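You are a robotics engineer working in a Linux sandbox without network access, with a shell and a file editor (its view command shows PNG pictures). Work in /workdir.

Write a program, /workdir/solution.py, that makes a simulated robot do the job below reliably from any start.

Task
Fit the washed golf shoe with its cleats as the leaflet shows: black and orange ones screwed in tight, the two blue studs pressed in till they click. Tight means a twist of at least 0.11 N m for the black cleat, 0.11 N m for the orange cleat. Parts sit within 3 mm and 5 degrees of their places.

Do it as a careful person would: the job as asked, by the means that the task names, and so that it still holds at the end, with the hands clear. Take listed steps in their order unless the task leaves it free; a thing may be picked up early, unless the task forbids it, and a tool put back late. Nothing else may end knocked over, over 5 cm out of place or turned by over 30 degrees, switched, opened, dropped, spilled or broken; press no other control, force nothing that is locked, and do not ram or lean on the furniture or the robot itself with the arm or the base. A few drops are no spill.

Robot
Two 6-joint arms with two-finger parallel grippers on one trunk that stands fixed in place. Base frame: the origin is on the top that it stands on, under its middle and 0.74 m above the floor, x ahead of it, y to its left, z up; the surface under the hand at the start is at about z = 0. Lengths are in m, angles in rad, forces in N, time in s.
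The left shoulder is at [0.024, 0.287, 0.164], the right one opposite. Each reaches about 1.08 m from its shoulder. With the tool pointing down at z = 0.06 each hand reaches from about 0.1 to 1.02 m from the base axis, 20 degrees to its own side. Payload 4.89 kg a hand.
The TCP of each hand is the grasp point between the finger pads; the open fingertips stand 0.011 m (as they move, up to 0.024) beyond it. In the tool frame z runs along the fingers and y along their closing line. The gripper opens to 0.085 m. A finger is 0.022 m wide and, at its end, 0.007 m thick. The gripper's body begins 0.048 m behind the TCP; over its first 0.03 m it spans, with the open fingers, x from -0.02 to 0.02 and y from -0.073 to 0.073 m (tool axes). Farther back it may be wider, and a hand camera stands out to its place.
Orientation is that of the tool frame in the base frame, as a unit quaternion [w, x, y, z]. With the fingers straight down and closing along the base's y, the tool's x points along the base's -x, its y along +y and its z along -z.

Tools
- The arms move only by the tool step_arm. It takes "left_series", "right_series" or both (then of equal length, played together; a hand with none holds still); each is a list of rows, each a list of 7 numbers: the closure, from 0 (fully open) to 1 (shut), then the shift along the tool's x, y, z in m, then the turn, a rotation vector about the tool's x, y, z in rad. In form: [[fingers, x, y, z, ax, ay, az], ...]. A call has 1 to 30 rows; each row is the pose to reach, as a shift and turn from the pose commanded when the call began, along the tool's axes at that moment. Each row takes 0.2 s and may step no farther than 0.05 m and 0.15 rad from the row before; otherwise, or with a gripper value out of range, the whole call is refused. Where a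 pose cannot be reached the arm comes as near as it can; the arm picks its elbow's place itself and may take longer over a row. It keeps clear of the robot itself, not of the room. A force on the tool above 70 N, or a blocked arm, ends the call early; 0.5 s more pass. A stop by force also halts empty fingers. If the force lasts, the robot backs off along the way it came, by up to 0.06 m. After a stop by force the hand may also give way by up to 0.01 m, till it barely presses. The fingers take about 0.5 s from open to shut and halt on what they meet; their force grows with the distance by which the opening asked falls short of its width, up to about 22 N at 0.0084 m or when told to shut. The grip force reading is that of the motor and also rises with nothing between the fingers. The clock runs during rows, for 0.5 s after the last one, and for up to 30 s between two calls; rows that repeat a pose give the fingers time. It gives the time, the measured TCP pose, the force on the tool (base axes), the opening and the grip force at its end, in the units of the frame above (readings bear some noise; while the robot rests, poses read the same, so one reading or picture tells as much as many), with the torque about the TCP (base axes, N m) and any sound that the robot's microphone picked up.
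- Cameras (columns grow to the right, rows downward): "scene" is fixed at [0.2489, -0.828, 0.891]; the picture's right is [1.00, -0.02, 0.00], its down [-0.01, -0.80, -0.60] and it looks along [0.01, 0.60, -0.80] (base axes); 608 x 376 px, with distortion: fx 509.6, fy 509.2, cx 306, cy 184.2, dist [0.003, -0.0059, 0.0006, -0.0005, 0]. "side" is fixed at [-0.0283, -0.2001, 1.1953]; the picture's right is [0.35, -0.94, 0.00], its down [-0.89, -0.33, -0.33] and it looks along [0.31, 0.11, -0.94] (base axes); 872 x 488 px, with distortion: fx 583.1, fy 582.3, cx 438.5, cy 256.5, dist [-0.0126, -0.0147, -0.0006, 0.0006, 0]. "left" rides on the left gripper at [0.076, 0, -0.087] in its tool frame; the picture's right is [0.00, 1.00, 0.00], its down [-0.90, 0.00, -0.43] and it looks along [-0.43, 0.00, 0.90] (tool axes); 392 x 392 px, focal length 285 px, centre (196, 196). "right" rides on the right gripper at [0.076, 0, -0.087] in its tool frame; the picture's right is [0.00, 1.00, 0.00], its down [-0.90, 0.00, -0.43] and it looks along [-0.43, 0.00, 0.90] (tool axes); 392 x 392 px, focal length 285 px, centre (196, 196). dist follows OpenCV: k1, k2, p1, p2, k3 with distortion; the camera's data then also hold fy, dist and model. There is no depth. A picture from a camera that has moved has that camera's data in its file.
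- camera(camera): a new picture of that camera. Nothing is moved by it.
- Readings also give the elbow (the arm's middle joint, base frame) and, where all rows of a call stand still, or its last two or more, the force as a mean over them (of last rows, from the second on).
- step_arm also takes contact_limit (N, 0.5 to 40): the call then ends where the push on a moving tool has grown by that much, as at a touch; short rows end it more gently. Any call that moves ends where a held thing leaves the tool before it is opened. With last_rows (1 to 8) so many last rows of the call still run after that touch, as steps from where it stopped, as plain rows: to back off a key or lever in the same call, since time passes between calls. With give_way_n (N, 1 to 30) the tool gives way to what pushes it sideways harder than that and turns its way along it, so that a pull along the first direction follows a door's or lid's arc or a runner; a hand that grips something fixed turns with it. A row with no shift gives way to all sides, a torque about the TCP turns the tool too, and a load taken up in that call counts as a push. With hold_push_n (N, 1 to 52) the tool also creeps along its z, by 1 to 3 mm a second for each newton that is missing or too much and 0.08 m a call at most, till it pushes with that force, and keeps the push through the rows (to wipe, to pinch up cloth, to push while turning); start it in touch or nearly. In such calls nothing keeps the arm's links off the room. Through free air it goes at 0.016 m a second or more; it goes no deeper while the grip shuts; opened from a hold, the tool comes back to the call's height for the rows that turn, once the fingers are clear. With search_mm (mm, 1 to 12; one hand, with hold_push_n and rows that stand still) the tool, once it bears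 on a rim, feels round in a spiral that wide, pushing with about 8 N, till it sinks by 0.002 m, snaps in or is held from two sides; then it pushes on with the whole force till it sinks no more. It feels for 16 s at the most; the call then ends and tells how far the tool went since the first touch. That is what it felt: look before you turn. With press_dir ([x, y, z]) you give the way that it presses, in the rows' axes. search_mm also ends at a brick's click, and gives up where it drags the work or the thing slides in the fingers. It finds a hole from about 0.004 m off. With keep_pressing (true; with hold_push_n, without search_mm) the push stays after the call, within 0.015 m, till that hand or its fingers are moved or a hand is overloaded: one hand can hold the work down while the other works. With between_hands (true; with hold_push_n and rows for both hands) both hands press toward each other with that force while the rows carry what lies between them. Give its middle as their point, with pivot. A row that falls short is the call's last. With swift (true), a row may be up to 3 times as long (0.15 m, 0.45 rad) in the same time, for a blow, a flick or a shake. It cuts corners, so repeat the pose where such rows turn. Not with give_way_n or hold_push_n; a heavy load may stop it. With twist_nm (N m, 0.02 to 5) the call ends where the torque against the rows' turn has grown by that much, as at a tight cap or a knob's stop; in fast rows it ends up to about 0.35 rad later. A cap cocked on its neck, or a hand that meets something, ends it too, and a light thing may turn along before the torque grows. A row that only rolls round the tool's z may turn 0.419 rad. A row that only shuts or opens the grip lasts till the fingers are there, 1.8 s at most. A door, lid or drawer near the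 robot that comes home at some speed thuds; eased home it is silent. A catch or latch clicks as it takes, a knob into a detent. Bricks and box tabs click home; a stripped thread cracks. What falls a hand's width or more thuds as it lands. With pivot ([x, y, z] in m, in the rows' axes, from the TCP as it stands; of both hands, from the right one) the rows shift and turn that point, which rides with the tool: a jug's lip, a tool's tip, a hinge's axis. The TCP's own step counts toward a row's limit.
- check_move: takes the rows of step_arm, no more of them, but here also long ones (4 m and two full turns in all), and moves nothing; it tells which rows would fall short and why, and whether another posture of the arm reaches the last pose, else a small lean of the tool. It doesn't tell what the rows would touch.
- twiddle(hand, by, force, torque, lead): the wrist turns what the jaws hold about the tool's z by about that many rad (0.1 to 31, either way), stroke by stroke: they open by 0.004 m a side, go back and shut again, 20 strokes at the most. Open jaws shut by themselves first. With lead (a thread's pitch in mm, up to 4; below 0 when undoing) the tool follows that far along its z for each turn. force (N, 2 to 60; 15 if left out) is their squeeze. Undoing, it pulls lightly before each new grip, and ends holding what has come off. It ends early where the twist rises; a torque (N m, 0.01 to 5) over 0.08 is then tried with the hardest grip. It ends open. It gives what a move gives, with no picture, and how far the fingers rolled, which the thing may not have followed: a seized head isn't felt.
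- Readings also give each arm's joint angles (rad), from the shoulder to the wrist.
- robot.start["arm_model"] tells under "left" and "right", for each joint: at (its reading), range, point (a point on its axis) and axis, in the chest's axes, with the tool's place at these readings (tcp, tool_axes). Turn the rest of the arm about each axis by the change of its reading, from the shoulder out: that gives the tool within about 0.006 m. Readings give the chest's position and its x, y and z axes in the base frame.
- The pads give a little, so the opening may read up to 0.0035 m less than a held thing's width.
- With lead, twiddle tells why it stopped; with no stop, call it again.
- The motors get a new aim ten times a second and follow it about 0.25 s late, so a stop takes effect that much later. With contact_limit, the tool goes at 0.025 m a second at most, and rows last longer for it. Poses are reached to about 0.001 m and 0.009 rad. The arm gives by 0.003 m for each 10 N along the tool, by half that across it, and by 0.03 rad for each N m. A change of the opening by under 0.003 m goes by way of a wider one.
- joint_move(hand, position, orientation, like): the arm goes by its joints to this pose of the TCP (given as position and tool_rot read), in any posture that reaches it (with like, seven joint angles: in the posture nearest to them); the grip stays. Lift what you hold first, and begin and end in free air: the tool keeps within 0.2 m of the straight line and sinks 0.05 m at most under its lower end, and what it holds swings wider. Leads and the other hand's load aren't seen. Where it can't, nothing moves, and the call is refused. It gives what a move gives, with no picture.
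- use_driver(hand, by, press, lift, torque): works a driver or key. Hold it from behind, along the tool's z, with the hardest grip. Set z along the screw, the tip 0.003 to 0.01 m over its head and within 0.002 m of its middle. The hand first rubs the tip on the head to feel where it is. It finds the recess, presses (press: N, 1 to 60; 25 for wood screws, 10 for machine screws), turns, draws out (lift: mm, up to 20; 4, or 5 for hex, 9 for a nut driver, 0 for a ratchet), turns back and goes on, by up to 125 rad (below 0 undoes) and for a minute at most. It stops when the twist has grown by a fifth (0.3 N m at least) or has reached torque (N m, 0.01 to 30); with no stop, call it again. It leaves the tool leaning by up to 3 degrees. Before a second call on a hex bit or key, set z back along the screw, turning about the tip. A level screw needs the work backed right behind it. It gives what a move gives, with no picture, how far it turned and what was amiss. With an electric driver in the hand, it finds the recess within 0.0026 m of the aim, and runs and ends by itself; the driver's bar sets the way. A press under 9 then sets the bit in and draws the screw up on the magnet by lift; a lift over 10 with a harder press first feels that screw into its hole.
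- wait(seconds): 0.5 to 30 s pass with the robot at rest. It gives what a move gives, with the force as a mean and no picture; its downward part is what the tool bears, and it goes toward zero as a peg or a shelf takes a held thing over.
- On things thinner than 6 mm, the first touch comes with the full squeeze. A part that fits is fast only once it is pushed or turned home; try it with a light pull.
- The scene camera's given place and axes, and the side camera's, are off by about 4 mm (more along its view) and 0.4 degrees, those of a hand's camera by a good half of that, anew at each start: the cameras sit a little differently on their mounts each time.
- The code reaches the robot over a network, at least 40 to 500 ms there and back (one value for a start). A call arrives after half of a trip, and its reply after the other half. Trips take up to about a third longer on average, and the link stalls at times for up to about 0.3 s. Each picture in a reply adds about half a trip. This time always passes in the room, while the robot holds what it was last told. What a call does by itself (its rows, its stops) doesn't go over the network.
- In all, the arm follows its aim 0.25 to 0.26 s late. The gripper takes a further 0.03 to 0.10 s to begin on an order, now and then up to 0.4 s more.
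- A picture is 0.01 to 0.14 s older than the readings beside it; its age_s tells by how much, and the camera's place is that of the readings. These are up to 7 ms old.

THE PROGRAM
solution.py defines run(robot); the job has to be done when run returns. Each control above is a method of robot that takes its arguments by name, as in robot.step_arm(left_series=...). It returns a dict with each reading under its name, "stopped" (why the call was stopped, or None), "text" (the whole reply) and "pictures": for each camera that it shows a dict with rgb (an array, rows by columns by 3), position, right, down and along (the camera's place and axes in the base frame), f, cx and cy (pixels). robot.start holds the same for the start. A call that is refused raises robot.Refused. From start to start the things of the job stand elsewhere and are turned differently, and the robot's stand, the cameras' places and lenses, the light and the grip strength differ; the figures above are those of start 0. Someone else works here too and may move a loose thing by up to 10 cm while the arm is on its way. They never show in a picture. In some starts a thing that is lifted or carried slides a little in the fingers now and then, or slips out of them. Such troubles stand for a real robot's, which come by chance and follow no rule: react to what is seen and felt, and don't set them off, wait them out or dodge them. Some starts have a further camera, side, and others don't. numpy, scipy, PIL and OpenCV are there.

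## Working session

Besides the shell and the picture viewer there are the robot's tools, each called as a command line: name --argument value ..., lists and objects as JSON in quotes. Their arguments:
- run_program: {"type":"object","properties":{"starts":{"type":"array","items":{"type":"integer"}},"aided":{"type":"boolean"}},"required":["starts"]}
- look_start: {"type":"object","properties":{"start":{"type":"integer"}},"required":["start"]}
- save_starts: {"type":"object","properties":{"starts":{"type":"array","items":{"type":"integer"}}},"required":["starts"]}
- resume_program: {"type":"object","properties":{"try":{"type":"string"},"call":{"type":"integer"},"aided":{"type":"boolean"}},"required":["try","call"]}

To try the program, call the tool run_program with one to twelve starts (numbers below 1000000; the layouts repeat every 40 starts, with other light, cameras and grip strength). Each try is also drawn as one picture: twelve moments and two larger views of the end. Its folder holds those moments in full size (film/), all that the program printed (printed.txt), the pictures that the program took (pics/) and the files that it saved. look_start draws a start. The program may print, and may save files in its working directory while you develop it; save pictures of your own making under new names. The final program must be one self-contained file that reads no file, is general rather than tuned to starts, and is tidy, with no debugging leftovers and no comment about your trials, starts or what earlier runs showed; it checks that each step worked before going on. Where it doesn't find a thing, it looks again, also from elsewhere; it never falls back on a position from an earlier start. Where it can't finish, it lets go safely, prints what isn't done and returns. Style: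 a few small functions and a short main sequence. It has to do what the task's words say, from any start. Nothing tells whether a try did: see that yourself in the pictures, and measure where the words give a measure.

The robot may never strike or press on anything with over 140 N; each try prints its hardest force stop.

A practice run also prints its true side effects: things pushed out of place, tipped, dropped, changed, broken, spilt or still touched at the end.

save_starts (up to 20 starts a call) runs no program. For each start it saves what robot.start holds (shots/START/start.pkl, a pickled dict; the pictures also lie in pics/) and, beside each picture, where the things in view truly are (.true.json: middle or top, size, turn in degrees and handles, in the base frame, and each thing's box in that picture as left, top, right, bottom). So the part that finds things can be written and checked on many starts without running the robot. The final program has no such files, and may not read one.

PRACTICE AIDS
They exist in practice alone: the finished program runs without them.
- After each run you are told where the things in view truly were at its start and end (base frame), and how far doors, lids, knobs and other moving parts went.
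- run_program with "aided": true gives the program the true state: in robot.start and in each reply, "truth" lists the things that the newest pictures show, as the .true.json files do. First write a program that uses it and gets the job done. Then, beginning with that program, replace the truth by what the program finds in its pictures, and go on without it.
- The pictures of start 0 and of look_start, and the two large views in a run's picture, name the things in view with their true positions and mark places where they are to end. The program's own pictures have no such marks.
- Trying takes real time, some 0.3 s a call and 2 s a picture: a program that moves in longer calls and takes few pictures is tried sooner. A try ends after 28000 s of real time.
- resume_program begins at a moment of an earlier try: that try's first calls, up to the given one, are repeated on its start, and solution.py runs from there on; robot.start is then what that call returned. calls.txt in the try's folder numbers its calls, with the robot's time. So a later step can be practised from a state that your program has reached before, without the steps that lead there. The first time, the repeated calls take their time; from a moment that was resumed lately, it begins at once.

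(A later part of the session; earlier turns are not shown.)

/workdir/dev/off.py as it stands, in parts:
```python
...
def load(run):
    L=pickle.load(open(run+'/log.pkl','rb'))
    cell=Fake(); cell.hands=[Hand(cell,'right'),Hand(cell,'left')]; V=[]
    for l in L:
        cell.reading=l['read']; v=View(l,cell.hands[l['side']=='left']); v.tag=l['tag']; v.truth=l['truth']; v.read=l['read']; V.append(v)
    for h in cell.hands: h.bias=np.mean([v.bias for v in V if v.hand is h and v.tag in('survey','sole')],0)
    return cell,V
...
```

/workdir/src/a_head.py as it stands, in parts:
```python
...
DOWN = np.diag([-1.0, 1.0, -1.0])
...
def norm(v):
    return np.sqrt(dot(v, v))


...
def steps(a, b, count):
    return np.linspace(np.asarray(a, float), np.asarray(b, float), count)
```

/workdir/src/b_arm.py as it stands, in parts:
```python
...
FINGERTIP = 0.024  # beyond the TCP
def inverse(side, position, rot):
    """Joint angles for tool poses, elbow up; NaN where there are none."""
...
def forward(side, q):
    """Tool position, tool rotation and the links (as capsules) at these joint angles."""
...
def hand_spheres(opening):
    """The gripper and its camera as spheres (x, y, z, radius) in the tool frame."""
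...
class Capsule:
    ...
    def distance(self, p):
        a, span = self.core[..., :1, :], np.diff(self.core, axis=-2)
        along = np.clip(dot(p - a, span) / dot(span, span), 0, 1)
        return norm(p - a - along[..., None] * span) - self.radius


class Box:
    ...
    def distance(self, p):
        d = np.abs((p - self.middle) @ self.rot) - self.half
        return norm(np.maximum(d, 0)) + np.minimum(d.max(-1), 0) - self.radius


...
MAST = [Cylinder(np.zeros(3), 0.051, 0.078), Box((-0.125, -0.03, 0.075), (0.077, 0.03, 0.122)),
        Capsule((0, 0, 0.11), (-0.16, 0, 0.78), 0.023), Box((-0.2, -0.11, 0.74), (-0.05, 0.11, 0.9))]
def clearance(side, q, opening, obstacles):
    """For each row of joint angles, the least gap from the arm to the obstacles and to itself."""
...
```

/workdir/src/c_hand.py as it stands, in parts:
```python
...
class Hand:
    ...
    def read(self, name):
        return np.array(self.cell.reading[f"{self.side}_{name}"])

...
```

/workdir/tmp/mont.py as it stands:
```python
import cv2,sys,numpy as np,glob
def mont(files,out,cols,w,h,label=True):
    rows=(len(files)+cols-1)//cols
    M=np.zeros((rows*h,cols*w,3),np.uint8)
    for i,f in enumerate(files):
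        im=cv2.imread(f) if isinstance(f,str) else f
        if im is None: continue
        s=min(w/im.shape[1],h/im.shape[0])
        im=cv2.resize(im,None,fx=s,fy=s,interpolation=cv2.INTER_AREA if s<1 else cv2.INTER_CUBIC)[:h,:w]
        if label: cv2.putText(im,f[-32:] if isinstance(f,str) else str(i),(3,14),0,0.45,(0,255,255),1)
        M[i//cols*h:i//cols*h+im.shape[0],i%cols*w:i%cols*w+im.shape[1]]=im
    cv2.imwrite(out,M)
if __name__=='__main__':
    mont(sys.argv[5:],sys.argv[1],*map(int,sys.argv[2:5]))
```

```bash
cd /workdir && cat src/c_hand.py src/d_view.py
```

```text
# ---------------------------------------------------------------- moving a hand

LENS = np.array([0.0757, 0, -0.087])  # the hand camera's place and axes in the tool frame
LENS_AXES = np.array([[0, 1, 0], [-0.9027, 0, -0.4303], [-0.4303, 0, 0.9027]])
PARKED = np.array([-0.9, -0.1, 1.45, 1.35, 1.57, 0])
OPEN = 0.085


class Trouble(Exception):
    """A step didn't work."""


class Hand:
    def __init__(self, cell, side):
        self.cell, self.side = cell, side
        self.width = OPEN  # the opening that is asked for
        self.load = None  # the part that it holds, in the tool frame
        self.table_warmth = 0.0
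        self.bias = np.zeros(6)  # turn and shift from the camera's given pose to that of the arm's readings
        self.mount = np.zeros(6)  # turn and shift of the camera on its mount

    def read(self, name):
        return np.array(self.cell.reading[f"{self.side}_{name}"])

    @property
    def position(self):
        return self.read("position")

    @property
    def rot(self):
        return Rotation.from_quat(np.roll(self.read("tool_rot"), -1)).as_matrix()

    @property
    def joints(self):
        return np.delete(self.read("joint angles"), 2)

    def shapes(self):
        position, rot, links = forward(self.side, self.joints)
        return [Capsule(*link) for link in links] + [Box((-0.06, -0.073, -0.12), (0.1, 0.073, FINGERTIP), 0.01, position, rot)]

    def obstacles(self, leave_out=None):
        return self.cell.shapes(leave_out) + [s for h in self.cell.hands if h is not self for s in h.shapes()]

    def series(self, positions, rots):
        shifts, turns = (positions - self.position) @ self.rot, Rotation.from_matrix(self.rot.T @ rots).as_rotvec()
        closure = np.full(len(shifts), np.clip(1 - self.width / OPEN, 0, 1))
        return {f"{self.side}_series": np.column_stack([closure, shifts, turns]).tolist()}

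    def follow(self, positions, rots, stride, **options):
        """Run along a densely sampled path, easing into its end. Tell whether it got there without a stop."""
        turns = Rotation.from_matrix(rots[:-1].transpose(0, 2, 1) @ rots[1:]).magnitude()
        run = np.cumsum(np.r_[0, np.maximum(norm(np.diff(positions, axis=0)) / stride, turns / 0.125)])
        marks = np.r_[np.linspace(0, run[-1], int(run[-1]) + 2)[1:-1], run[-1] - min(run[-1], 1) * np.array([0.4, 0.15, 0.05, 0])]
        rows = np.minimum(np.searchsorted(run, marks), len(run) - 1)
        for chunk in np.array_split(rows, len(rows) // 24 + 1):
            reply = self.cell.call("step_arm", **self.series(positions[chunk], rots[chunk]), **options)
            if reply["stopped"] or norm(self.position - positions[chunk[-1]]) > 0.015:
                return False
        return True

    def move(self, position, rot=None, stride=0.02, **options):
        """Move in a straight line."""
        swing = Rotation.from_matrix(self.rot.T @ (self.rot if rot is None else rot)).as_rotvec()
        return self.follow(steps(self.position, position, 1000), self.rot @ turn(steps(0 * X, swing, 1000)), stride, **options)

    def settle(self, position, rot):
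        """Work off the last millimetre that friction leaves."""
        for _ in range(4):
            if norm(position - self.position) < 0.0005:
                break
            self.move(position + 0.2 * (self.position - position), rot)

    def travel(self, goal):
        """Go round the obstacles to these joint angles, the slower the closer they are."""
        opening, obstacles = max(self.width, self.read("opening")), self.obstacles()
        path = route(self.side, self.joints, goal, opening, obstacles)
        if path is None:
            raise Trouble(f"no free way for the {self.side} arm")
        q = np.vstack([steps(a, b, 1000) for a, b in zip(path, path[1:])])
        stride = np.clip(np.repeat(clearance(self.side, q[10::20], opening, obstacles), 20), 0.004, 0.04)
        if not self.follow(*forward(self.side, q)[:2], stride[1:]):
            raise Trouble(f"the {self.side} arm was held up on its way")

    def set_width(self, *widths):
        """Open or shut the fingers by way of these widths."""
        rows = [[float(np.clip(1 - w / OPEN, 0, 1)), 0, 0, 0, 0, 0, 0] for w in widths]
        self.width = widths[-1]
        return self.cell.call("step_arm", **{f"{self.side}_series": rows + rows[-1:]})

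    def take_over(self):
        """Have the other arm wait out of the way."""
        for other in self.cell.hands:
            if other is not self and np.abs(other.joints - PARKED).max() > 0.05:
                other.travel(PARKED)
        self.cell.active = self

    def go_to_first(self, choices):
        """Travel to the first of these joint angles that the arm gets to, and tell which it is; else None."""
        for i, q in enumerate(choices[:4]):
            try:
                self.travel(q)
                return i
            except Trouble as trouble:
                print('  ',trouble)#DEV
                if self.load:
                    raise
        return None

    def look(self):
        return View(self.cell.robot.camera(camera=self.side)["pictures"][self.side], self)

    def look_at(self, target, eyes, costs=0.0):
        """A picture of the target from the handiest of these camera places, or None if none is free."""
        self.take_over()
        along = np.repeat(unit(target - np.array(eyes)), 6, 0)
        right = unit(np.cross(along, heading(np.resize(np.arange(6) * np.pi / 3, len(along)) + 0.01)))
        rots = np.stack([right, np.cross(along, right), along], -1) @ LENS_AXES
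        q = inverse(self.side, np.repeat(eyes, 6, 0) - rots @ LENS, rots)
        cost = np.repeat(costs + np.zeros(len(eyes)), 6) + norm((q - self.joints) * [1, 1, 1, 1, 1, 0.4]) + abs(q[:, 4] - np.pi / 2)
        cost[clearance(self.side, q, self.width, self.obstacles()) < 0.015] = np.nan
        return None if self.go_to_first(q[np.argsort(cost)[:np.isfinite(cost).sum()]]) is None else self.look()


# ---------------------------------------------------------------- pictures

BALL = unit(np.array([d for d in product((-1.0, 0, 1), repeat=3) if any(d)]))


class View:
    """A hand camera's picture, with the pose that it was taken from."""

    def __init__(self, picture, hand):
        self.hand, self.image = hand, picture["rgb"].astype(np.float32)
        self.focal, self.middle = picture["f"], np.array([picture["cx"], picture["cy"]]) - 0.5
        self.given_position = np.array(picture["position"])
        self.given_axes = Rotation.from_matrix([picture["right"], picture["down"], picture["along"]]).as_matrix()
        self.bias = np.r_[Rotation.from_matrix(hand.rot @ LENS_AXES.T @ self.given_axes).as_rotvec(),
                          hand.position + hand.rot @ LENS - self.given_position]
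        self.fingers = np.zeros(self.image.shape[:2], np.uint8)
        for *centre, radius in hand_spheres(hand.read("opening")):
            x, y, depth = LENS_AXES @ (centre - LENS)
            if depth > 0.045:
                pixel = np.int32(self.middle + self.focal * np.array([x, y]) / depth)
                cv2.circle(self.fingers, pixel, int(self.focal * (radius + 0.002) / depth), 1, -1)
        self.arms = [shape for h in hand.cell.hands for shape in h.shapes()[:5 if h is hand else None]]
        soft = np.log(cv2.GaussianBlur(self.image, (0, 0), 0.7) + 6)
        self.light, self.warmth = soft.mean(2), soft[..., 0] - soft[..., 2]

    @property
    def position(self):
        return self.given_position + self.hand.bias[3:] + self.hand.mount[3:] @ self.given_axes

    @property
    def axes(self):
        return turn(self.hand.mount[:3]) @ self.given_axes @ turn(-self.hand.bias[:3])

    def project(self, points):
        local = (points - self.position) @ self.axes.T
        return self.middle + self.focal * local[..., :2] / np.maximum(local[..., 2:], 0.005)

    def rays(self, pixels):
        return np.concatenate([(pixels - self.middle) / self.focal, np.ones_like(pixels[..., :1])], -1) @ self.axes

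    def on_plane(self, pixels, height):
        rays = self.rays(pixels)
        return self.position + rays * (height - self.position[2]) / np.minimum(rays[..., 2:], -1e-3)

    def sample(self, layer, points):
        """The values of a layer of this picture at a 2D array of points; NaN out of the frame."""
        pixels = self.project(points).astype(np.float32)
        return cv2.remap(np.float32(layer), pixels, None, cv2.INTER_LINEAR, borderValue=np.nan)

    def hidden(self, shapes):
        """The pixels that the robot or these shapes may cover."""
        mask = self.fingers.copy()
        for shape in self.arms + MAST + shapes:
            points = (shape.core[:, None] + BALL * (1.05 * shape.radius + 0.001)).reshape(-1, 3)
            points = (points[:, None] + np.linspace(0, 1, 8)[:, None] * (shape.core.mean(0) - points)[:, None]).reshape(-1, 3)
            points = points[(points - self.position) @ self.axes[2] > 0.03]
            if len(points):
                cv2.fillConvexPoly(mask, cv2.convexHull(np.int32(self.project(points).round())), 1)
        return mask > 0


GRID_STEP = 0.002
GRID = np.stack(np.meshgrid(np.arange(-0.1, 0.8, GRID_STEP), np.arange(-0.8, 0.8, GRID_STEP), [0.0], indexing="ij"), -1)[:, :, 0]


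def overhead(views, height, layer, shapes):
    """A map of a level plane: the mean of layer(view) over the views that see each place."""
    maps = np.array([v.sample(np.where(v.hidden(shapes), np.nan, layer(v)), GRID + height * Z) for v in views])
    return np.nansum(maps, 0) / (np.isfinite(maps).sum(0) + 0.1)


def best_match(plan, inside, outside, reach, yaws):
    """Where a pattern's inside stands out most from its outside in a map: contrast, origin and rotation."""
    span = np.arange(-round(reach / GRID_STEP), round(reach / GRID_STEP) + 1) * GRID_STEP
    points = np.stack(np.meshgrid(span, span, [0.0], indexing="ij"), -1)[:, :, 0]
    matches = []
    for rot in turn(np.radians(yaws)[:, None] * Z):
        a, b = inside(points @ rot), outside(points @ rot)
        contrast = cv2.filter2D(np.float32(plan), -1, np.float32(a / a.sum() - b / b.sum()), borderType=cv2.BORDER_CONSTANT)
        matches.append((contrast.max(), GRID.reshape(-1, 3)[contrast.argmax()], rot))
    return max(matches, key=lambda match: match[0])
```

```bash
cd /workdir && cat src/e_scene.py src/f_part.py
```

```text
# ---------------------------------------------------------------- the shoe and what stands round it

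# The shoe's frame lies on the table under the middle of the sole, with y toward the heel.
SOCKETS = {"heel": (0.0, 0.113, 0.1578), "heel 1": (-0.0245, 0.069, 0.1578), "heel 2": (0.0245, 0.069, 0.1578),
           "middle 1": (-0.0284, -0.021, 0.1578), "middle 2": (0.0276, -0.021, 0.1578),
           "front 1": (-0.031, -0.071, 0.1571), "front 2": (0.025, -0.071, 0.1571), "toe": (-0.0054, -0.113, 0.1505)}
LAYOUT = np.array(list(SOCKETS.values()))
BOSS_RADIUS = 0.0134
SHOE = [((-0.05, 0.003, 0.05), (0.05, 0.139, 0.175), 0.022), ((-0.049, -0.092, 0.068), (0.044, 0.053, 0.19), 0.036),
        ((-0.047, -0.144, 0.088), (0.041, -0.037, 0.19), 0.04), ((-0.022, 0.061, -0.02), (0.022, 0.105, 0.07), 0.02)]
STAND = [((-0.046, 0.027, 0), (0.046, 0.139, 0.011), 0), ((-0.013, 0.002, 0), (0.013, 0.164, 0.007), 0)]
WALL = 0.39  # behind the stand
RACK_HALF, RACK_HEIGHT = 0.047, 0.014
LEAFLET_HALF, LEAFLET_LENGTH, LEAFLET_LEAN = 0.21, 0.31, np.radians(32)


def find_shoe(views):
    """The shoe's origin and rotation, by the pattern of its white sockets; None if it isn't in view."""
    def off_socket(p):
        return norm(p[..., None, :2] - LAYOUT[:, :2]).min(-1)

    def rings(view):
        return np.clip(view.light - cv2.GaussianBlur(view.light, (0, 0), 8), -0.3, 0.3)

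    contrast, origin, rot = best_match(
        overhead(views, LAYOUT[0, 2], rings, []), lambda p: abs(off_socket(p) - 0.0085) < 0.004,
        lambda p: (abs(off_socket(p) - 0.018) < 0.003) | (off_socket(p) < 0.003), 0.14, np.arange(0, 360, 2))
    print('shoe',contrast)#DEV
    return (origin, rot) if contrast > 0.1 else None


def rim_points(view, centre, play):
    """The pixels of a socket's rim, sought within play of where it is expected."""
    spokes = heading(np.linspace(0, 2 * np.pi, 48, endpoint=False))
    radii = BOSS_RADIUS + np.arange(-play, play, 5e-5)
    profile = view.sample(np.where(view.fingers, np.nan, view.image.mean(2)), centre + spokes[:, None] * radii[:, None])
    if np.isnan(profile).any():
        return np.zeros((0, 2))
    fall = -ndimage.gaussian_filter1d(profile, 5, axis=1, order=1)
    sharp = (fall.max(1) > 0.005 * profile[:, 0]) & (profile[:, 0] > 0.8 * np.median(profile[:, 0]))
    return view.project(centre + spokes * radii[fall.argmax(1), None])[sharp]


def calibrate(views, hands, origin, rot):
    """Fit the shoe's pose and both cameras' mounts to the sockets' rims. Return the pose and the typical misfit."""
    def sockets(x):
        for hand, mount in zip(hands, x[5:].reshape(-1, 6)):
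            hand.mount = mount.copy()
        return origin + x[:3] + LAYOUT @ (turn(x[3] * Z) @ rot).T

    def misfit(x):
        centres = sockets(x)
        gaps = [norm(v.on_plane(pixels, centres[k, 2, None]) - centres[k]) - BOSS_RADIUS - x[4] for v, pixels, k in rims]
        return 1000 * np.concatenate(gaps + [0.3 * x[5:]])

    x = np.zeros(5 + 6 * len(hands))
    for play in (0.006, 0.004, 0.002, 0.002):
        found = [[rim_points(v, centre, play) for centre in sockets(x)] for v in views]
        rims = [(v, np.vstack(f), np.repeat(np.arange(len(f)), [len(p) for p in f])) for v, f in zip(views, found)]
        fit = optimize.least_squares(misfit, x, loss="soft_l1", f_scale=50 * play, x_scale=1e-3, max_nfev=40)
        x = fit.x
    sockets(x)
    print('calib',x*1000,len(fit.fun),np.median(np.abs(fit.fun)))#DEV
    return origin + x[:3], turn(x[3] * Z) @ rot, np.median(np.abs(fit.fun)) / 1000


def table_warmth(views):
    """The table's hue to each hand's camera."""
    table = GRID[80:300:8, 150:650:8]
    return {hand: np.nanpercentile([v.sample(np.where(v.hidden([]), np.nan, v.warmth), table) for v in views if v.hand is hand], 30)
            for hand in {v.hand for v in views}}


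def find_racks(views, shapes):
    """The wooden racks, as boxes."""
    def square(p):
        return np.abs(p).max(-1)

    plan = overhead(views, RACK_HEIGHT, lambda v: abs(v.warmth - v.hand.table_warmth - 1.0) < 0.4, shapes)
    racks = []
    for _ in range(2):
        contrast, origin, rot = best_match(plan, lambda p: abs(square(p) - RACK_HALF + 0.006) < 0.006,
                                           lambda p: abs(square(p) - RACK_HALF - 0.006) < 0.006, 0.085, np.arange(0, 90, 2))
        print('rack',contrast,origin,np.degrees(np.arctan2(rot[1,0],rot[0,0])))#DEV
        if contrast > 0.35:
            racks.append(Box((-RACK_HALF, -RACK_HALF, 0), (RACK_HALF, RACK_HALF, RACK_HEIGHT), 0, origin, rot))
            plan[racks[-1].distance(GRID) < 0.01] = 0
    return racks


def find_leaflet(views, shapes):
    """The leaflet, as a leaning box, by the foot of its pale face; none if it isn't in view."""
    def foot(p):
        return np.maximum(-p[..., 0], np.abs(p[..., 1]) - LEAFLET_HALF)

    def pale(view):
        return (abs(view.warmth - view.hand.table_warmth - 0.4) < 0.22) & (view.light > np.median(view.light) + 0.15)

    contrast, origin, rot = best_match(
        overhead(views, 0.0, pale, shapes), lambda p: (abs(foot(p) + 0.008) < 0.008) & (p[..., 0] < 0.04),
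        lambda p: (abs(foot(p) - 0.008) < 0.008) & (p[..., 0] < 0.04), 0.24, np.arange(-40, 41, 1.5))
    print('leaflet',contrast,origin,np.degrees(np.arctan2(rot[1,0],rot[0,0])))#DEV
    low, high = (-0.005, -LEAFLET_HALF - 0.005, 0), (0.18, LEAFLET_HALF + 0.005, LEAFLET_LENGTH)
    return [Box(low, high, 0, origin, rot @ turn(LEAFLET_LEAN * Y))] if contrast > 0.35 else []


def find_carton(views, shapes):
    """The green carton of laces, as an upright cylinder; none if it isn't in view."""
    plan = overhead(views, 0.04, lambda v: v.image[..., 1] > 1.15 * v.image[..., ::2].max(2), shapes)
    contrast, origin, _ = best_match(plan, lambda p: norm(p) < 0.04, lambda p: norm(p) > 0.09, 0.1, [0])
    print('carton',contrast,origin)#DEV
    return [Cylinder(origin, 0.085, 0.07)] if contrast > 0.25 else []


# ---------------------------------------------------------------- the loose parts

def cone(low, low_radius, high, high_radius, sides, spike_at=None):
    """The facets of a cone about the part's axis (mm): corners, normal, whether a spike, and level."""
    ring = heading(np.arange(sides) * 2 * np.pi / sides)
    foot = 0 * X if spike_at is None else spike_at
    a, b = (foot + low_radius * ring + low * Z) / 1000, (foot + high_radius * ring + high * Z) / 1000
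    faces = [a[::-1], b] + [np.array([a[i - 1], a[i], b[i], b[i - 1]]) for i in range(sides)]
    return [(f, unit(np.cross(f[1] - f[0], f[2] - f[1])), float(spike_at is not None), low) for f in faces]


class Model:
    """A part's shape, about the middle of its head."""

    def __init__(self, width, stem, top, facets):
        self.width, self.stem, self.top = width, stem, top
        faces, normals, spikes, levels = zip(*facets)
        self.corners, self.ends = np.vstack(faces), np.cumsum([0] + [len(f) for f in faces])
        self.middles = np.array([f.mean(0) for f in faces])
        self.normals, self.spikes, self.levels = np.array(normals), np.array(spikes), np.array(levels)


def cleat(d=(11.8,4.5,8,2.6,1.0,9)): return Model(0.024, 0.010, 0.009, cone(-10, 2.75, -4.5, 2.75, 8) + cone(-4.5, d[0], d[1], d[0], 20) + [f for k in range(6) for f in cone(d[1], d[3], d[5], d[4], 6, d[2] * heading(k * np.pi / 3))])
def stud(d=(9,0,6,6,-6)): return Model(0.018, 0.012, 0.006, cone(-12, 3, d[4], 3, 8) + cone(d[4], d[0], d[1], d[0], 16) + cone(d[1], d[0], d[2], d[3], 16))
CLEAT,STUD=cleat(),stud()
MODELS = {"black": CLEAT, "orange": CLEAT, "blue": STUD}


@dataclass(eq=False)
class Part:
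    colour: str
    centre: np.ndarray
    rot: np.ndarray = field(default_factory=lambda: np.eye(3))
    score: float = 1.0

    @property
    def axis(self):
        return self.rot[:, 2]

    @property
    def model(self):
        return MODELS[self.colour]

    def moved(self, step):
        return Part(self.colour, self.centre + step[:3], turn(step[3:]) @ self.rot)

    def shape(self):
        return Capsule(self.centre - 0.001 * Z, self.centre + 0.001 * Z, self.model.width / 2 + 0.001)


def coloured(view, colour):
    """How much each pixel looks like a part of this colour, from 0 to 1."""
    warmth = view.warmth - view.hand.table_warmth
    if colour == "black":
        size = int(view.focal * 0.035 / view.position[2]) | 1
        darker = cv2.morphologyEx(view.light, cv2.MORPH_CLOSE, np.ones((min(size, 75),) * 2)) - view.light
        return np.clip(darker / 0.3 - 0.4, 0, 1) * (warmth > 0.05) * (warmth < 0.8)
    return np.clip((warmth - 1.15) / 0.3 if colour == "orange" else (-0.25 - warmth) / 0.2, 0, 1)


def spot_parts(views, colour, height, shapes):
    """The places on a level plane where the views agree on a blob of this colour, clearest first."""
    plan = np.float32(overhead(views, height, lambda v: coloured(v, colour), shapes))
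    size = MODELS[colour].width / GRID_STEP
    score = 1.4 * (cv2.GaussianBlur(plan, (0, 0), size / 4) - cv2.GaussianBlur(plan, (0, 0), size))
    peaks = (score == ndimage.maximum_filter(score, 13)) & (score > 0.2)
    return sorted((Part(colour, p + height * Z, score=s) for p, s in zip(GRID[peaks], score[peaks])), key=lambda p: -p.score)


class Patch:
    """The piece of a picture round a part, to compare with drawings of the part."""
    SIZE, FINE, PITCH = 48, 3, 0.00085

    def __init__(self, view, centre, shapes):
        self.view, self.eye, self.middle = view, view.position, view.project(centre)
        self.zoom = (centre - self.eye) @ view.axes[2] / view.focal / self.PITCH
        warp = np.column_stack([self.zoom * np.eye(2), (self.SIZE - 1) / 2 - self.zoom * self.middle])
        image = cv2.warpAffine(view.image, warp, (self.SIZE,) * 2, borderMode=cv2.BORDER_REPLICATE)
        self.image = cv2.GaussianBlur(image, (0, 0), 0.5) / np.median(image)
        self.seen = cv2.warpAffine(np.float32(~view.hidden(shapes)), warp, (self.SIZE,) * 2)[..., None]

    def draw(self, part):
        """Per pixel: how much the part covers it, the normal there, and whether it is a spike."""
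        model = part.model
        pixels = (self.view.project(part.centre + model.corners @ part.rot.T) - self.middle) * self.zoom + self.SIZE / 2
        pixels = np.int32(np.round(16 * (self.FINE * pixels - 0.5)))
        eye = (self.eye - part.centre) @ part.rot
        order = np.lexsort((model.middles @ eye, model.levels * np.sign(eye[2])))
        paint = np.column_stack([model.normals @ part.rot.T, 1 + model.spikes]).tolist()
        canvas = np.zeros((self.SIZE * self.FINE,) * 2 + (4,), np.float32)
        for i in order[dot(eye - model.middles, model.normals)[order] > 0]:
            cv2.fillConvexPoly(canvas, pixels[model.ends[i]:model.ends[i + 1]], paint[i], shift=4)
        layers = [cv2.resize(c, (self.SIZE,) * 2, interpolation=cv2.INTER_AREA) for c in (np.minimum(canvas[..., 3], 1), canvas)]
        return cv2.GaussianBlur(np.dstack(layers), (0, 0), 0.7)

    def misfit(self, part):
        """What is left of the patch once a shaded part on a smooth ground is taken from it."""
        layers = self.draw(part) if part else np.zeros((self.SIZE, self.SIZE, 5), np.float32)
        cover = layers[..., :1]
        weight = self.seen * (1 - cover) ** 4 + 1e-6
        sums = cv2.GaussianBlur(np.dstack([self.image * weight, weight]), (0, 0), 2.5)
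        rest = ((self.image - (1 - cover) * sums[..., :3] / sums[..., 3:]) * self.seen).reshape(-1, 3)
        basis = np.float64(layers * self.seen).reshape(-1, 5)
        rest = rest - basis @ np.linalg.solve(basis.T @ basis + 1e-3 * np.eye(5), basis.T @ rest)
        return (rest / (1 + dot(rest, rest)[:, None] / 0.15**2) ** 0.25).ravel()


def misfit(patches, part):
    return np.concatenate([patch.misfit(part) for patch in patches])


def improve(patches, part, free, rounds):
    """Gauss-Newton steps on the first few of the part's six freedoms. Return the misfit left and the part."""
    probes = np.diag([0.0004] * 3 + [0.06] * 3)[free]
    rest = misfit(patches, part)
    for _ in range(rounds):
        slopes = np.array([misfit(patches, part.moved(probe)) - rest for probe in probes])
        step = -np.linalg.solve(slopes @ slopes.T + 1e-3 * np.eye(len(probes)), slopes @ rest) @ probes
        tries = [(misfit(patches, p), p) for p in (part.moved(step), part.moved(2.5 * step))]
        rest, part = min(tries + [(rest, part)], key=lambda t: t[0] @ t[0])
    return rest @ rest, part


def pointing(axis):
    """A rotation that takes z to this axis."""
    side = unit(np.cross(axis, [0.01, 1, 0.02]))
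    return np.column_stack([side, np.cross(axis, side), axis])


def fit_pose(views, guess, shapes):
    """The pose of the part that these close views show near the guess. Its score tells how much of them it explains."""
    patches = [Patch(view, guess.centre, shapes) for view in views]
    shifts = [np.r_[0.003 * d, 0, 0, 0] for d in np.vstack([0 * X, BALL, 2 * BALL])]
    guess = min((guess.moved(s) for s in shifts), key=lambda p: norm(misfit(patches, p)))
    guess = improve(patches, guess, [0, 1, 2], 2)[1]
    patches = [Patch(view, guess.centre, shapes) for view in views]
    spins = (0, 0.35, 0.7) if guess.model is CLEAT else (0,)
    fits = [(0, Part(guess.colour, guess.centre, pointing(axis) @ turn(spin * Z))) for axis in BALL for spin in spins]
    for keep, free, rounds in ((len(fits), [0, 1, 2], 1), (20, range(6), 2), (6, range(6), 3), (2, range(6), 4)):
        fits = sorted((improve(patches, part, list(free), rounds) for _, part in fits[:keep]), key=lambda fit: fit[0])
    left, part = fits[0]
    part.score = 1 - left / norm(misfit(patches, None)) ** 2
    return part
```

```bash
cd /workdir && cat src/g_cell.py dev/hook.py dev/h2.py dev/h3.py dev/off.py dev/build.sh
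```

```text
# ---------------------------------------------------------------- getting to know the bench

TABLE = Box((-2, -2, -1), (2, 2, 0))
HIGH_VIEWS = [((0.42, -0.38, 0), 180, 18), ((0.2, -0.4, 0), 45, 12), ((0.32, -0.08, 0), 180, 5), ((0.1, -0.14, 0), 0, 22)]
SOLE_VIEWS = [(0.0, 0, 0), (-0.04, -90, 38), (0.04, 90, 38), (0.0, 180, 38), (0.0, 0, 38)]


class Cell:
    """The robot and what it knows of the bench."""

    def __init__(self, robot):
        self.robot, self.reading, self.sounds = robot, robot.start, []
        self.hands = [Hand(self, "right"), Hand(self, "left")]
        self.active = self.hands[0]
        self.origin = self.rot = None
        self.shoe, self.stand, self.racks, self.parts, self.mistaken = [], [], [], [], []
        self.tall = [Box((0.33, -1, 0), (1, 1, 0.28))]  # kept clear of until the bench has been seen
        self.wall = Box((max(0.6, *(hand.position[0] + 0.06 for hand in self.hands)), -2, -1), (2, 2, 2))

    def call(self, control, **arguments):
        self.reading = getattr(self.robot, control)(**arguments)
        self.sounds += [line for line in self.reading["text"].splitlines() if line.startswith("heard")]
        return self.reading

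    def shapes(self, leave_out=None):
        fixed = [TABLE, self.wall] + MAST + self.shoe + self.stand + self.tall + self.racks
        return fixed + [part.shape() for part in self.parts if part is not leave_out]

    def place(self, point):
        return self.origin + self.rot @ point

    def set_shoe(self, origin, rot):
        self.origin, self.rot = origin, rot
        self.shoe, self.stand = ([Box(*box, origin, rot) for box in boxes] for boxes in (SHOE, STAND))
        self.wall = Box((origin[0] + WALL, -2, -1), (2, 2, 2))

    def by_side(self, point):
        """Both hands, the one that is better placed for a point first."""
        if abs(point[1]) < 0.12:
            return sorted(self.hands, key=lambda hand: hand is not self.active)
        return self.hands[::1 if point[1] < 0 else -1]


def high_views(hand, shift):
    """Pictures of a hand's half of the table from high above."""
    aims = [((np.array(target) + shift) * MIRROR[hand.side], slant(*way) * MIRROR[hand.side]) for target, *way in HIGH_VIEWS]
    return [view for target, way in aims if (view := hand.look_at(target, [target + 0.52 * way]))]


def low_views(hand):
    """Pictures of the table under the hand's end of the shoe, from both sides."""
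    end = -MIRROR[hand.side][1]
    target = hand.cell.origin + 0.07 * end * Y
    ways = [(range(0, 80, 10), 0.36), (range(110, 170, 10), 0.36)]
    eyes = [[target + d * slant(end * a, lean) for a in azimuths for lean in (44, 52) for d in (far, 0.26)] for azimuths, far in ways]
    return [view for places in eyes if (view := hand.look_at(target, places, -6 * abs((places - target)[:, 0])))]


def sole_views(hand):
    aims = [(hand.cell.place([0, along, LAYOUT[0, 2]]), *way) for along, *way in SOLE_VIEWS]
    eyes = [[target + 0.24 * slant(azimuth + k, lean) for k in (-15, 0, 15)] for target, azimuth, lean in aims]
    return [view for (target, *_), places in zip(aims, eyes) if (view := hand.look_at(target, places))]


def note_parts(cell, views):
    """Add the parts that these pictures show to those that are known."""
    for colour in MODELS:
        for part in spot_parts(views, colour, 0.011, cell.shoe + cell.stand + cell.tall):
            known = [p for p in cell.parts + cell.mistaken if p.colour == colour and norm(p.centre - part.centre) < 0.018]
            on_table = -0.05 < part.centre[0] < cell.origin[0] + WALL - 0.03 and abs(part.centre[1] - cell.origin[1]) < 0.65
            if on_table and not known and part.score > 0.45:
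                cell.parts.append(part)
    print('parts',*[f'{p.colour[:3]} {p.centre[:2]} {p.score:.2f};' for p in cell.parts])#DEV


def survey(cell):
    """Find the shoe, calibrate the cameras on it, and find what lies round it."""
    views = []
    for shift in (0 * X, 0.05 * Y, -0.05 * X):
        views += [view for hand in cell.hands for view in high_views(hand, shift)]
        if shoe := find_shoe(views):
            break
    else:
        raise Trouble("the shoe wasn't found")
    cell.set_shoe(*shoe)
    for hand, warmth in table_warmth(views).items():
        hand.table_warmth = warmth
    cell.tall = find_leaflet(views, cell.shoe) + find_carton(views, cell.shoe)
    close = []
    for _ in range(2):
        for hand in cell.hands[::-1]:
            close += sole_views(hand)
            views += low_views(hand)
            hand.bias = np.mean([view.bias for view in views + close if view.hand is hand], 0)
        *shoe, error = calibrate(close, cell.hands, *shoe)
        if error < 0.0003:
            break
    else:
        raise Trouble("the sockets couldn't be measured")
    cell.set_shoe(*shoe)
    cell.racks = find_racks(views + close, cell.shoe + cell.tall)
    note_parts(cell, views + close)


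def close_views(cell, part, views, count):
    """Add close pictures of a part, from directions well apart, till there are this many."""
    ways = np.array([slant(azimuth, lean) for azimuth in range(0, 360, 15) for lean in (20, 38, 52)])
    sights = (part.centre + ways[:, None] * np.arange(0.03, 0.3, 0.01)[:, None]).reshape(-1, 3)
    screens = cell.shapes(part)[2:] + [shape for hand in cell.hands for shape in hand.shapes()[:1]]
    ways = ways[np.min([s.distance(sights).reshape(len(ways), -1).min(1) for s in screens], 0) > 0.008]
    for hand in cell.by_side(part.centre):
        while len(views) < count:
            nearest = np.max([ways @ unit(view.position - part.centre) for view in views] + [ways[:, 2] - 0.3], 0)
            eyes = [(part.centre + distance * way, 6 * alike + 15 * distance)
                    for way, alike in zip(ways, nearest) if alike < 0.93 for distance in (0.18, 0.23, 0.3)]
            view = eyes and hand.look_at(part.centre, *map(np.array, zip(*eyes)))
            if not view:
                break
            views.append(view)
    return views


def inspect(cell, part):
    """Measure how a part lies. Return the pictures that show it."""
    views = []
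    for count in (2, 3):
        if len(close_views(cell, part, views, count)) < 2:
            raise Trouble(f"a {part.colour} part can't be seen closely")
        found = fit_pose(views, part, cell.shoe)
        print(f'  fit {part.colour} {found.centre*1000} tilt {np.degrees(np.arccos(found.axis[2])):.0f} score {found.score:.2f}')#DEV
        if found.score > 0.25 and found.axis[2] > 0.98:
            break
    part.centre, part.rot, part.score = found.centre, found.rot, found.score
    return views


import pickle as _pk
np.set_printoptions(precision=3,suppress=True,linewidth=200)
LOG=[];TAG=[''];TRUTH={}
def _take(r):
    for t in r.get('truth') or []:
        k=t['name']
        if k in('black cleat','orange cleat','blue push-in stud'):
            near=[q for q,v in TRUTH.items() if v['name']==k and norm(np.array(v['centre'])-t['centre'])<0.012]
            k=near[0] if near else k+str(len(TRUTH))
        TRUTH[k]=t
def _look(self):
    c=self.cell.robot.camera(camera=self.side); _take(c); p=c['pictures'][self.side]
    v=View(p,self); v.n=len(LOG)
    LOG.append(dict(p,side=self.side,tag=TAG[0],truth=dict(TRUTH),now=c.get('truth'),load=None if not self.load else (self.load.colour,self.load.centre,self.load.rot),read={k:v for k,v in self.cell.reading.items() if k not in('pictures','text','truth','arm_model')}))
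    return v
Hand.look=_look
_call=Cell.call
NC=[0]
def _c(self,name,**kw):
    r=_call(self,name,**kw); NC[0]+=1
    extra=[l for l in r['text'].split('\n') if not l.startswith(('clock','left_','right_','chest','head pan','left joints','right joints'))]
    if extra: print(f'   [{NC[0]+len(LOG)}|{r["clock"]}]',name[:4],*[e[:170] for e in extra])
    return r
Cell.call=_c
def _tagged(f,tag):
    def g(*a,**k):
        old=TAG[0]; TAG[0]=tag(*a) if callable(tag) else tag
        try: return f(*a,**k)
        finally: TAG[0]=old
    return g
high_views=_tagged(high_views,'survey'); low_views=_tagged(low_views,'under'); sole_views=_tagged(sole_views,'sole')
close_views=_tagged(close_views,lambda c,p,*a:f'near {p.colour} {p.centre[0]:.4f} {p.centre[1]:.4f} {p.centre[2]:.4f}')
def _dump(): _pk.dump(LOG,open('log.pkl','wb'))
def run(robot):
    _take(robot.start); cell=Cell(robot)
    try:
        survey(cell)
        P=[t for k,t in TRUTH.items() if k[-1].isdigit()]
        P.sort(key=lambda t:(-t['tilt'],norm(np.array(t['centre'])-cell.origin)))
        for t in P[:3]:
            part=min(cell.parts,key=lambda p:norm(p.centre-t['centre']))
            print(t['name'],t['centre'],t['tilt'])
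            if norm(part.centre-t['centre'])>0.012: print('NOT SPOTTED'); part=Part(t['name'].split()[0],np.array(t['centre']))
            try: close_views(cell,part,[],3)
            except Trouble as e: print(e)
        print(cell.reading['clock'])
    finally: _dump()
def run(robot):
    cell=Cell(robot); R,L=cell.hands; R.take_over()
    R.travel(inverse('right',np.array([.3,-.15,.36]),DOWN))
    rng=np.random.default_rng(1); out=[]
    zones=[((0.05,-.2,.02),(.22,.2,.2),MAST,330),((0.0,-.5,.02),(.3,-.2,.06),[],120),((0.0,.1,.02),(.3,.4,.2),L.shapes(),100)]
    for lo,hi,ob,N in zones:
        n=0
        while n<N:
            p=rng.uniform(lo,hi,(200,3)); Rm=turn(rng.uniform(0,6.3,(200,1))*Z)@DOWN@turn(rng.uniform(-.85,1.1,(200,1))*Y)
            q=inverse('right',p,Rm); g=clearance('right',q,0.035,ob); ga=clearance('right',q,0.035,MAST+L.shapes()+[TABLE])
            for k in np.flatnonzero((g>-0.01)&(g<0.03)&(ga>-0.01))[:10]:
                u=1-np.linspace(1,0,31)[1:]**2.5
                qs=R.joints+u[:,None]*(q[k]-R.joints)
                if clearance('right',qs[:22],0.035,MAST+L.shapes()).min()<0.015: continue
                R.width=0.035
                P,Rr,_=forward('right',qs)
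                try: r=robot.check_move(**R.series(P,Rr))
                except robot.Refused as e: print(e); continue
                out.append((qs,r['text'])); n+=1
                if n<3: print(list(r.keys()),r['text'][:600])
    _pk.dump((out,L.joints),open('log.pkl','wb'))
import pickle,time,sys,glob
from itertools import combinations
sys.path.insert(0,'tmp')
from mont import mont
exec(''.join(open(f).read() for f in sorted(glob.glob('src/*.py'))))
np.set_printoptions(precision=3,suppress=True,linewidth=200)
class Fake: pass
def load(run):
    L=pickle.load(open(run+'/log.pkl','rb'))
    cell=Fake(); cell.hands=[Hand(cell,'right'),Hand(cell,'left')]; V=[]
    for l in L:
        cell.reading=l['read']; v=View(l,cell.hands[l['side']=='left']); v.tag=l['tag']; v.truth=l['truth']; v.read=l['read']; V.append(v)
    for h in cell.hands: h.bias=np.mean([v.bias for v in V if v.hand is h and v.tag in('survey','sole')],0)
    return cell,V
def drawbox(im,v,b,col=(0,0,255)):
    for i,j in combinations(range(8),2):
        if bin(i^j).count('1')==1:
            P=steps(b.core[i],b.core[j],20); P=P[(P-v.position)@v.axes[2]>0.03]
            if len(P)>1: cv2.polylines(im,[np.int32(v.project(P).round())],False,col,1)
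def bgr(v): return v.image[...,::-1].astype(np.uint8).copy()
#!/bin/bash
cd /workdir; cat src/*.py dev/hook.py "$@" > solution.py; python -m py_compile solution.py; date
```

```bash
cd /workdir && cat > tmp/c1.py <<'E'
exec(open('dev/off.py').read())
import re
out,LJ=pickle.load(open('runs/018_start6/log.pkl','rb'))
from collections import Counter
C=Counter()
lp,lr,ll=forward('left',LJ)
LS=[Capsule(*l) for l in ll]+[Box((-0.06, -0.073, -0.12), (0.1, 0.073, FINGERTIP), 0.01, lp, lr)]
def parts(q,ob):
    position, rot, links = forward('right', q)
    h=hand_spheres(0.035)
    c=position+h[:,:3]@rot.T
    g={'hand':min((s.distance(c)-h[:,3]).min() for s in ob)}
    for i,(a,b,r) in enumerate(links):
        if i>=4: g[i]=min((s.distance(steps(a,b,8))-r).min() for s in ob)
    return g
for i,(qs,t) in enumerate(out):
    why=re.findall(r'row (\d+): ([^;)]*)',t)
    C[(i//110,why[0][1] if why else 'ok')]+=1
print(C)
for i in (5,20,50,100,340,400,470,500):
    print(out[i][1][:300])
rows=[]
for i,(qs,t) in enumerate(out):
    m=re.search(r'fall short: row (\d+)',t)
    k=int(m.group(1))-1 if m else 29
    rows.append((i,bool(m),k,clearance('right',qs[k][None],0.035,MAST)[0],clearance('right',qs[k][None],0.035,LS)[0],clearance('right',qs[k][None],0.035,[])[0],clearance('right',qs[max(k-1,0)][None],0.035,MAST+LS)[0]))
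R=np.array(rows)
for lo,hi,c in((0,330,3),(330,450,5),(450,600,4)):
    r=R[lo:hi]
    print('ok  ',np.percentile(r[r[:,1]==0,c]*1000,[0,5,25,50,75,100]),(r[:,1]==0).sum())
    if (r[:,1]==1).any(): print('fail',np.percentile(r[r[:,1]==1,c]*1000,[0,5,25,50,75,90,100]),(r[:,1]==1).sum())
E
python tmp/c1.py
```

```text
Counter({(2, 'ok'): 92, (1, 'ok'): 80, (0, 'ok'): 74, (3, "the arm would meet the robot's body"): 60, (4, 'ok'): 54, (3, 'ok'): 48, (4, 'the arm would meet the other arm'): 38, (0, 'joint 6 at its end (1 is at the shoulder'): 26, (1, 'joint 6 at its end (1 is at the shoulder'): 22, (2, 'joint 6 at its end (1 is at the shoulder'): 13, (4, "the arm would meet the robot's body"): 11, (0, "the arm would meet the robot's body"): 9, (1, "the arm would meet the robot's body"): 8, (4, 'joint 6 at its end (1 is at the shoulder'): 7, (5, 'ok'): 6, (2, "the arm would meet the robot's body"): 5, (5, 'the arm would meet the other arm'): 4, (3, 'joint 6 at its end (1 is at the shoulder'): 2, (0, 'the arm would meet the other arm'): 1, (5, 'joint 6 at its end (1 is at the shoulder'): 1})
every row is in reach
right hand would fall short: row 26, 27, 28, 29, 30 (row 26: the arm would meet the robot's body; short by 0.003 m and 0.017 rad; no clear posture reaches the last pose from here; it does with the tool turned by [-0.07, 0.14, 0.209] rad about the base axes)
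right hand would fall short: row 15, 24, 25, 26, 27, 28, 29, 30 (row 15: the arm would meet the robot's body; short by 0.01 m and 5.271 rad; no clear posture reaches the last pose from here; it does with the tool turned by [0.122, 0.087, 0.227] rad about the base axes)
right hand would fall short: row 15, 16, 17, 18, 19, 20, 21, 22, 23, 24, 25, 26, 27, 28, 29, 30 (row 15: joint 6 at its end (1 is at the shoulder); short by 0.003 m and 1.03 rad; another posture of the arm reaches the last pose)
right hand would fall short: row 24, 25, 26, 27, 28, 29, 30 (row 24: the arm would meet the robot's body; short by 0.005 m and 0.017 rad; no clear posture reaches the last pose from here)
every row is in reach
every row is in reach
every row is in reach
ok   [-0.251  5.744 13.366 19.353 24.41  29.955] 246
fail [  9.678  14.939  27.176  44.753  70.48   81.543 107.39 ] 84
ok   [  6.979  15.46   22.026  24.677  26.517 151.652] 53
fail [10.867 13.102 18.313 22.112 27.895 36.744 67.155] 67
ok   [ 1.205  8.641 14.751 20.247 24.872 29.893] 55
fail [ 0.72   7.426 17.552 23.843 34.923 74.966 93.029] 56
```

```bash
cd /workdir && cat >> tmp/c1.py <<'E'
print('-----')
p0,r0,_=forward('right',inverse('right',np.array([.3,-.15,.36]),DOWN))
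S=[]
for i,(qs,t) in enumerate(out):
    P,Rr,_=forward('right',qs)
    rv=Rotation.from_matrix(r0.T@Rr).as_rotvec()
    if norm(np.diff(rv,axis=0)).max()>2: continue
    m=re.search(r'fall short: row (\d+).*?\(row \d+: ([^;]*); short by ([\d.]+) m and ([\d.]+)',t)
    k=int(m.group(1))-1 if m else 29
    S.append((i,m.group(2) if m else 'ok',qs[k],qs[k-1],m and m.group(3)))
pickle.dump((S,LJ),open('tmp/c1.pkl','wb'))
def detail(q):
    position, rot, links = forward('right', q)
    h=hand_spheres(0.035); c=position+h[:,:3]@rot.T
    items={'h%d'%k:(c[k:k+1],h[k,3]) for k in range(len(h))}
    for i,(a,b,r) in enumerate(links):
        if i>=1: items['L%d'%i]=(steps(a,b,12),r)
    obs={'M%d'%k:s for k,s in enumerate(MAST)}; obs.update({'left%d'%k:s for k,s in enumerate(LS)})
    res=[((s.distance(p)-r).min(),n,o) for n,(p,r) in items.items() for o,s in obs.items()]
    res+=[((Capsule(*links[j]).distance(p)-r).min(),n,'own%d'%j) for n,(p,r) in items.items() for j in range(3) if n[0]=='h' or n in('L5','L6','L7')]
    res+=[((Capsule(*links[4]).distance(p)-r).min(),n,'own4') for n,(p,r) in items.items() if n[0]=='h']
    return min(res)
from collections import defaultdict
D=defaultdict(lambda:([],[]))
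for i,why,q,qp,sh in S:
    g,n,o=detail(q); 
    if n[0]=='h': n='h'+str(np.round(hand_spheres(0.035)[int(n[1:]),:3]*1000*[1,0,1]).astype(int)[[0,2]])
    D[(o,n)][why!='ok'].append(round(g*1000))
for k in sorted(D): print(k,'ok',sorted(D[k][0])[:8],len(D[k][0]),'fail',sorted(D[k][1]))
E
python tmp/c1.py | sed -n '/-----/,$p'
```

```text
-----
('M0', 'h[-8 21]') ok [] 0 fail [17]
('M1', 'L7') ok [0, 1, 12, 16, 20, 27] 6 fail []
('M1', 'h[  0 -24]') ok [2, 8, 12, 13, 16, 16, 19, 19] 13 fail []
('M1', 'h[  0 -39]') ok [9, 15, 17, 17, 18, 19, 23, 25] 10 fail []
('M1', 'h[  0 -54]') ok [8, 13, 16, 17, 19, 22, 23, 24] 8 fail []
('M1', 'h[  0 -66]') ok [20, 25] 2 fail []
('M1', 'h[  0 -69]') ok [8, 9, 9, 9, 9, 11, 11, 13] 39 fail []
('M1', 'h[  5 -12]') ok [23] 1 fail []
('M1', 'h[ -46 -108]') ok [4, 7] 2 fail []
('M1', 'h[ 0 21]') ok [4, 14, 23, 24] 4 fail [17]
('M1', 'h[ 5 -2]') ok [3, 3, 20, 22, 23, 23, 29] 7 fail []
('M1', 'h[ 8 21]') ok [5, 7, 8, 9, 11, 13, 13, 13] 19 fail []
('M1', 'h[ 83 -97]') ok [6, 8, 10, 12, 15, 15, 15, 16] 22 fail []
('M1', 'h[-46 -90]') ok [6, 15, 15, 17, 19, 22, 27, 29] 8 fail []
('M1', 'h[-5 -2]') ok [24, 25, 26, 27] 4 fail []
('M1', 'h[-8 21]') ok [6, 9, 12, 13, 17, 17, 19, 19] 18 fail []
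('M1', 'h[8 7]') ok [24] 1 fail []
('M2', 'L3') ok [] 0 fail [20]
('M2', 'L5') ok [22, 22] 2 fail []
('M2', 'L6') ok [3, 5, 6, 6, 8, 8, 9, 11] 32 fail [29]
('M2', 'L7') ok [6, 10, 10, 17, 22, 24] 6 fail []
('M2', 'h[  0 -24]') ok [20] 1 fail []
('M2', 'h[  0 -69]') ok [7, 10, 13, 15, 18, 18, 21, 28] 8 fail []
('M2', 'h[ -46 -108]') ok [24] 1 fail []
('M2', 'h[ 83 -97]') ok [3, 6, 8, 11, 13, 15, 15, 20] 14 fail []
('left1', 'L7') ok [20] 1 fail []
('left1', 'h[  0 -24]') ok [18, 20] 2 fail [22]
('left1', 'h[  0 -39]') ok [16] 1 fail [23, 25, 31]
('left1', 'h[  0 -54]') ok [] 0 fail [15, 18, 29]
('left1', 'h[  0 -69]') ok [1, 11, 11, 11, 11, 15, 16, 17] 17 fail [8, 15, 15, 18, 29]
('left1', 'h[ -46 -108]') ok [26] 1 fail []
('left1', 'h[ 5 -2]') ok [] 0 fail [19, 20]
('left1', 'h[ 8 21]') ok [10, 18, 19, 20] 4 fail [22]
('left1', 'h[ 83 -97]') ok [11, 21, 21, 23, 24, 29] 6 fail [3]
('left1', 'h[-46 -90]') ok [4, 13, 15, 20, 24, 26, 27] 7 fail [8]
('left1', 'h[-8 21]') ok [14] 1 fail [35]
('left2', 'L6') ok [28] 1 fail [0, 18, 28]
('left2', 'L7') ok [9, 12, 18, 21, 21, 25, 28, 29] 8 fail [7, 16, 17, 22]
('left2', 'h[  0 -69]') ok [] 0 fail [22, 25, 27, 35, 43]
('left2', 'h[ -46 -108]') ok [15] 1 fail []
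('left2', 'h[ 83 -97]') ok [29] 1 fail [18, 21, 21, 21]
('left2', 'h[-46 -90]') ok [8] 1 fail []
('own0', 'h[  0 -54]') ok [] 0 fail [37]
('own0', 'h[ 8 21]') ok [17, 30] 2 fail [13, 22, 25, 29, 30, 32, 38]
('own0', 'h[-8 21]') ok [28, 30] 2 fail [25, 26, 37, 39]
('own1', 'L6') ok [] 0 fail [17, 19, 26]
('own1', 'h[  0 -54]') ok [] 0 fail [30, 36]
('own1', 'h[  0 -69]') ok [8, 15, 26] 3 fail [20, 23, 29, 29, 29, 32]
('own1', 'h[ 8 21]') ok [] 0 fail [26]
('own1', 'h[ 83 -97]') ok [7, 17, 19, 21, 24, 25, 25, 25] 13 fail [11, 12, 13, 13, 14, 16, 16, 17, 18, 20, 22]
('own1', 'h[-46 -90]') ok [9, 24, 24] 3 fail []
('own2', 'L6') ok [18, 20, 20, 20, 21, 21, 22, 22] 32 fail [10, 12, 13, 14, 14, 14, 14, 15, 16, 17, 17, 18, 18, 18, 18, 18, 18, 18, 18, 18, 19, 19, 19, 20, 20, 21, 21, 21, 21, 21, 22, 22, 22, 23, 23, 23, 23, 24, 24, 25, 26, 27, 41]
('own4', 'h[ 83 -97]') ok [13, 14, 15, 16, 16, 17, 19, 19] 19 fail [40, 42, 42]
```

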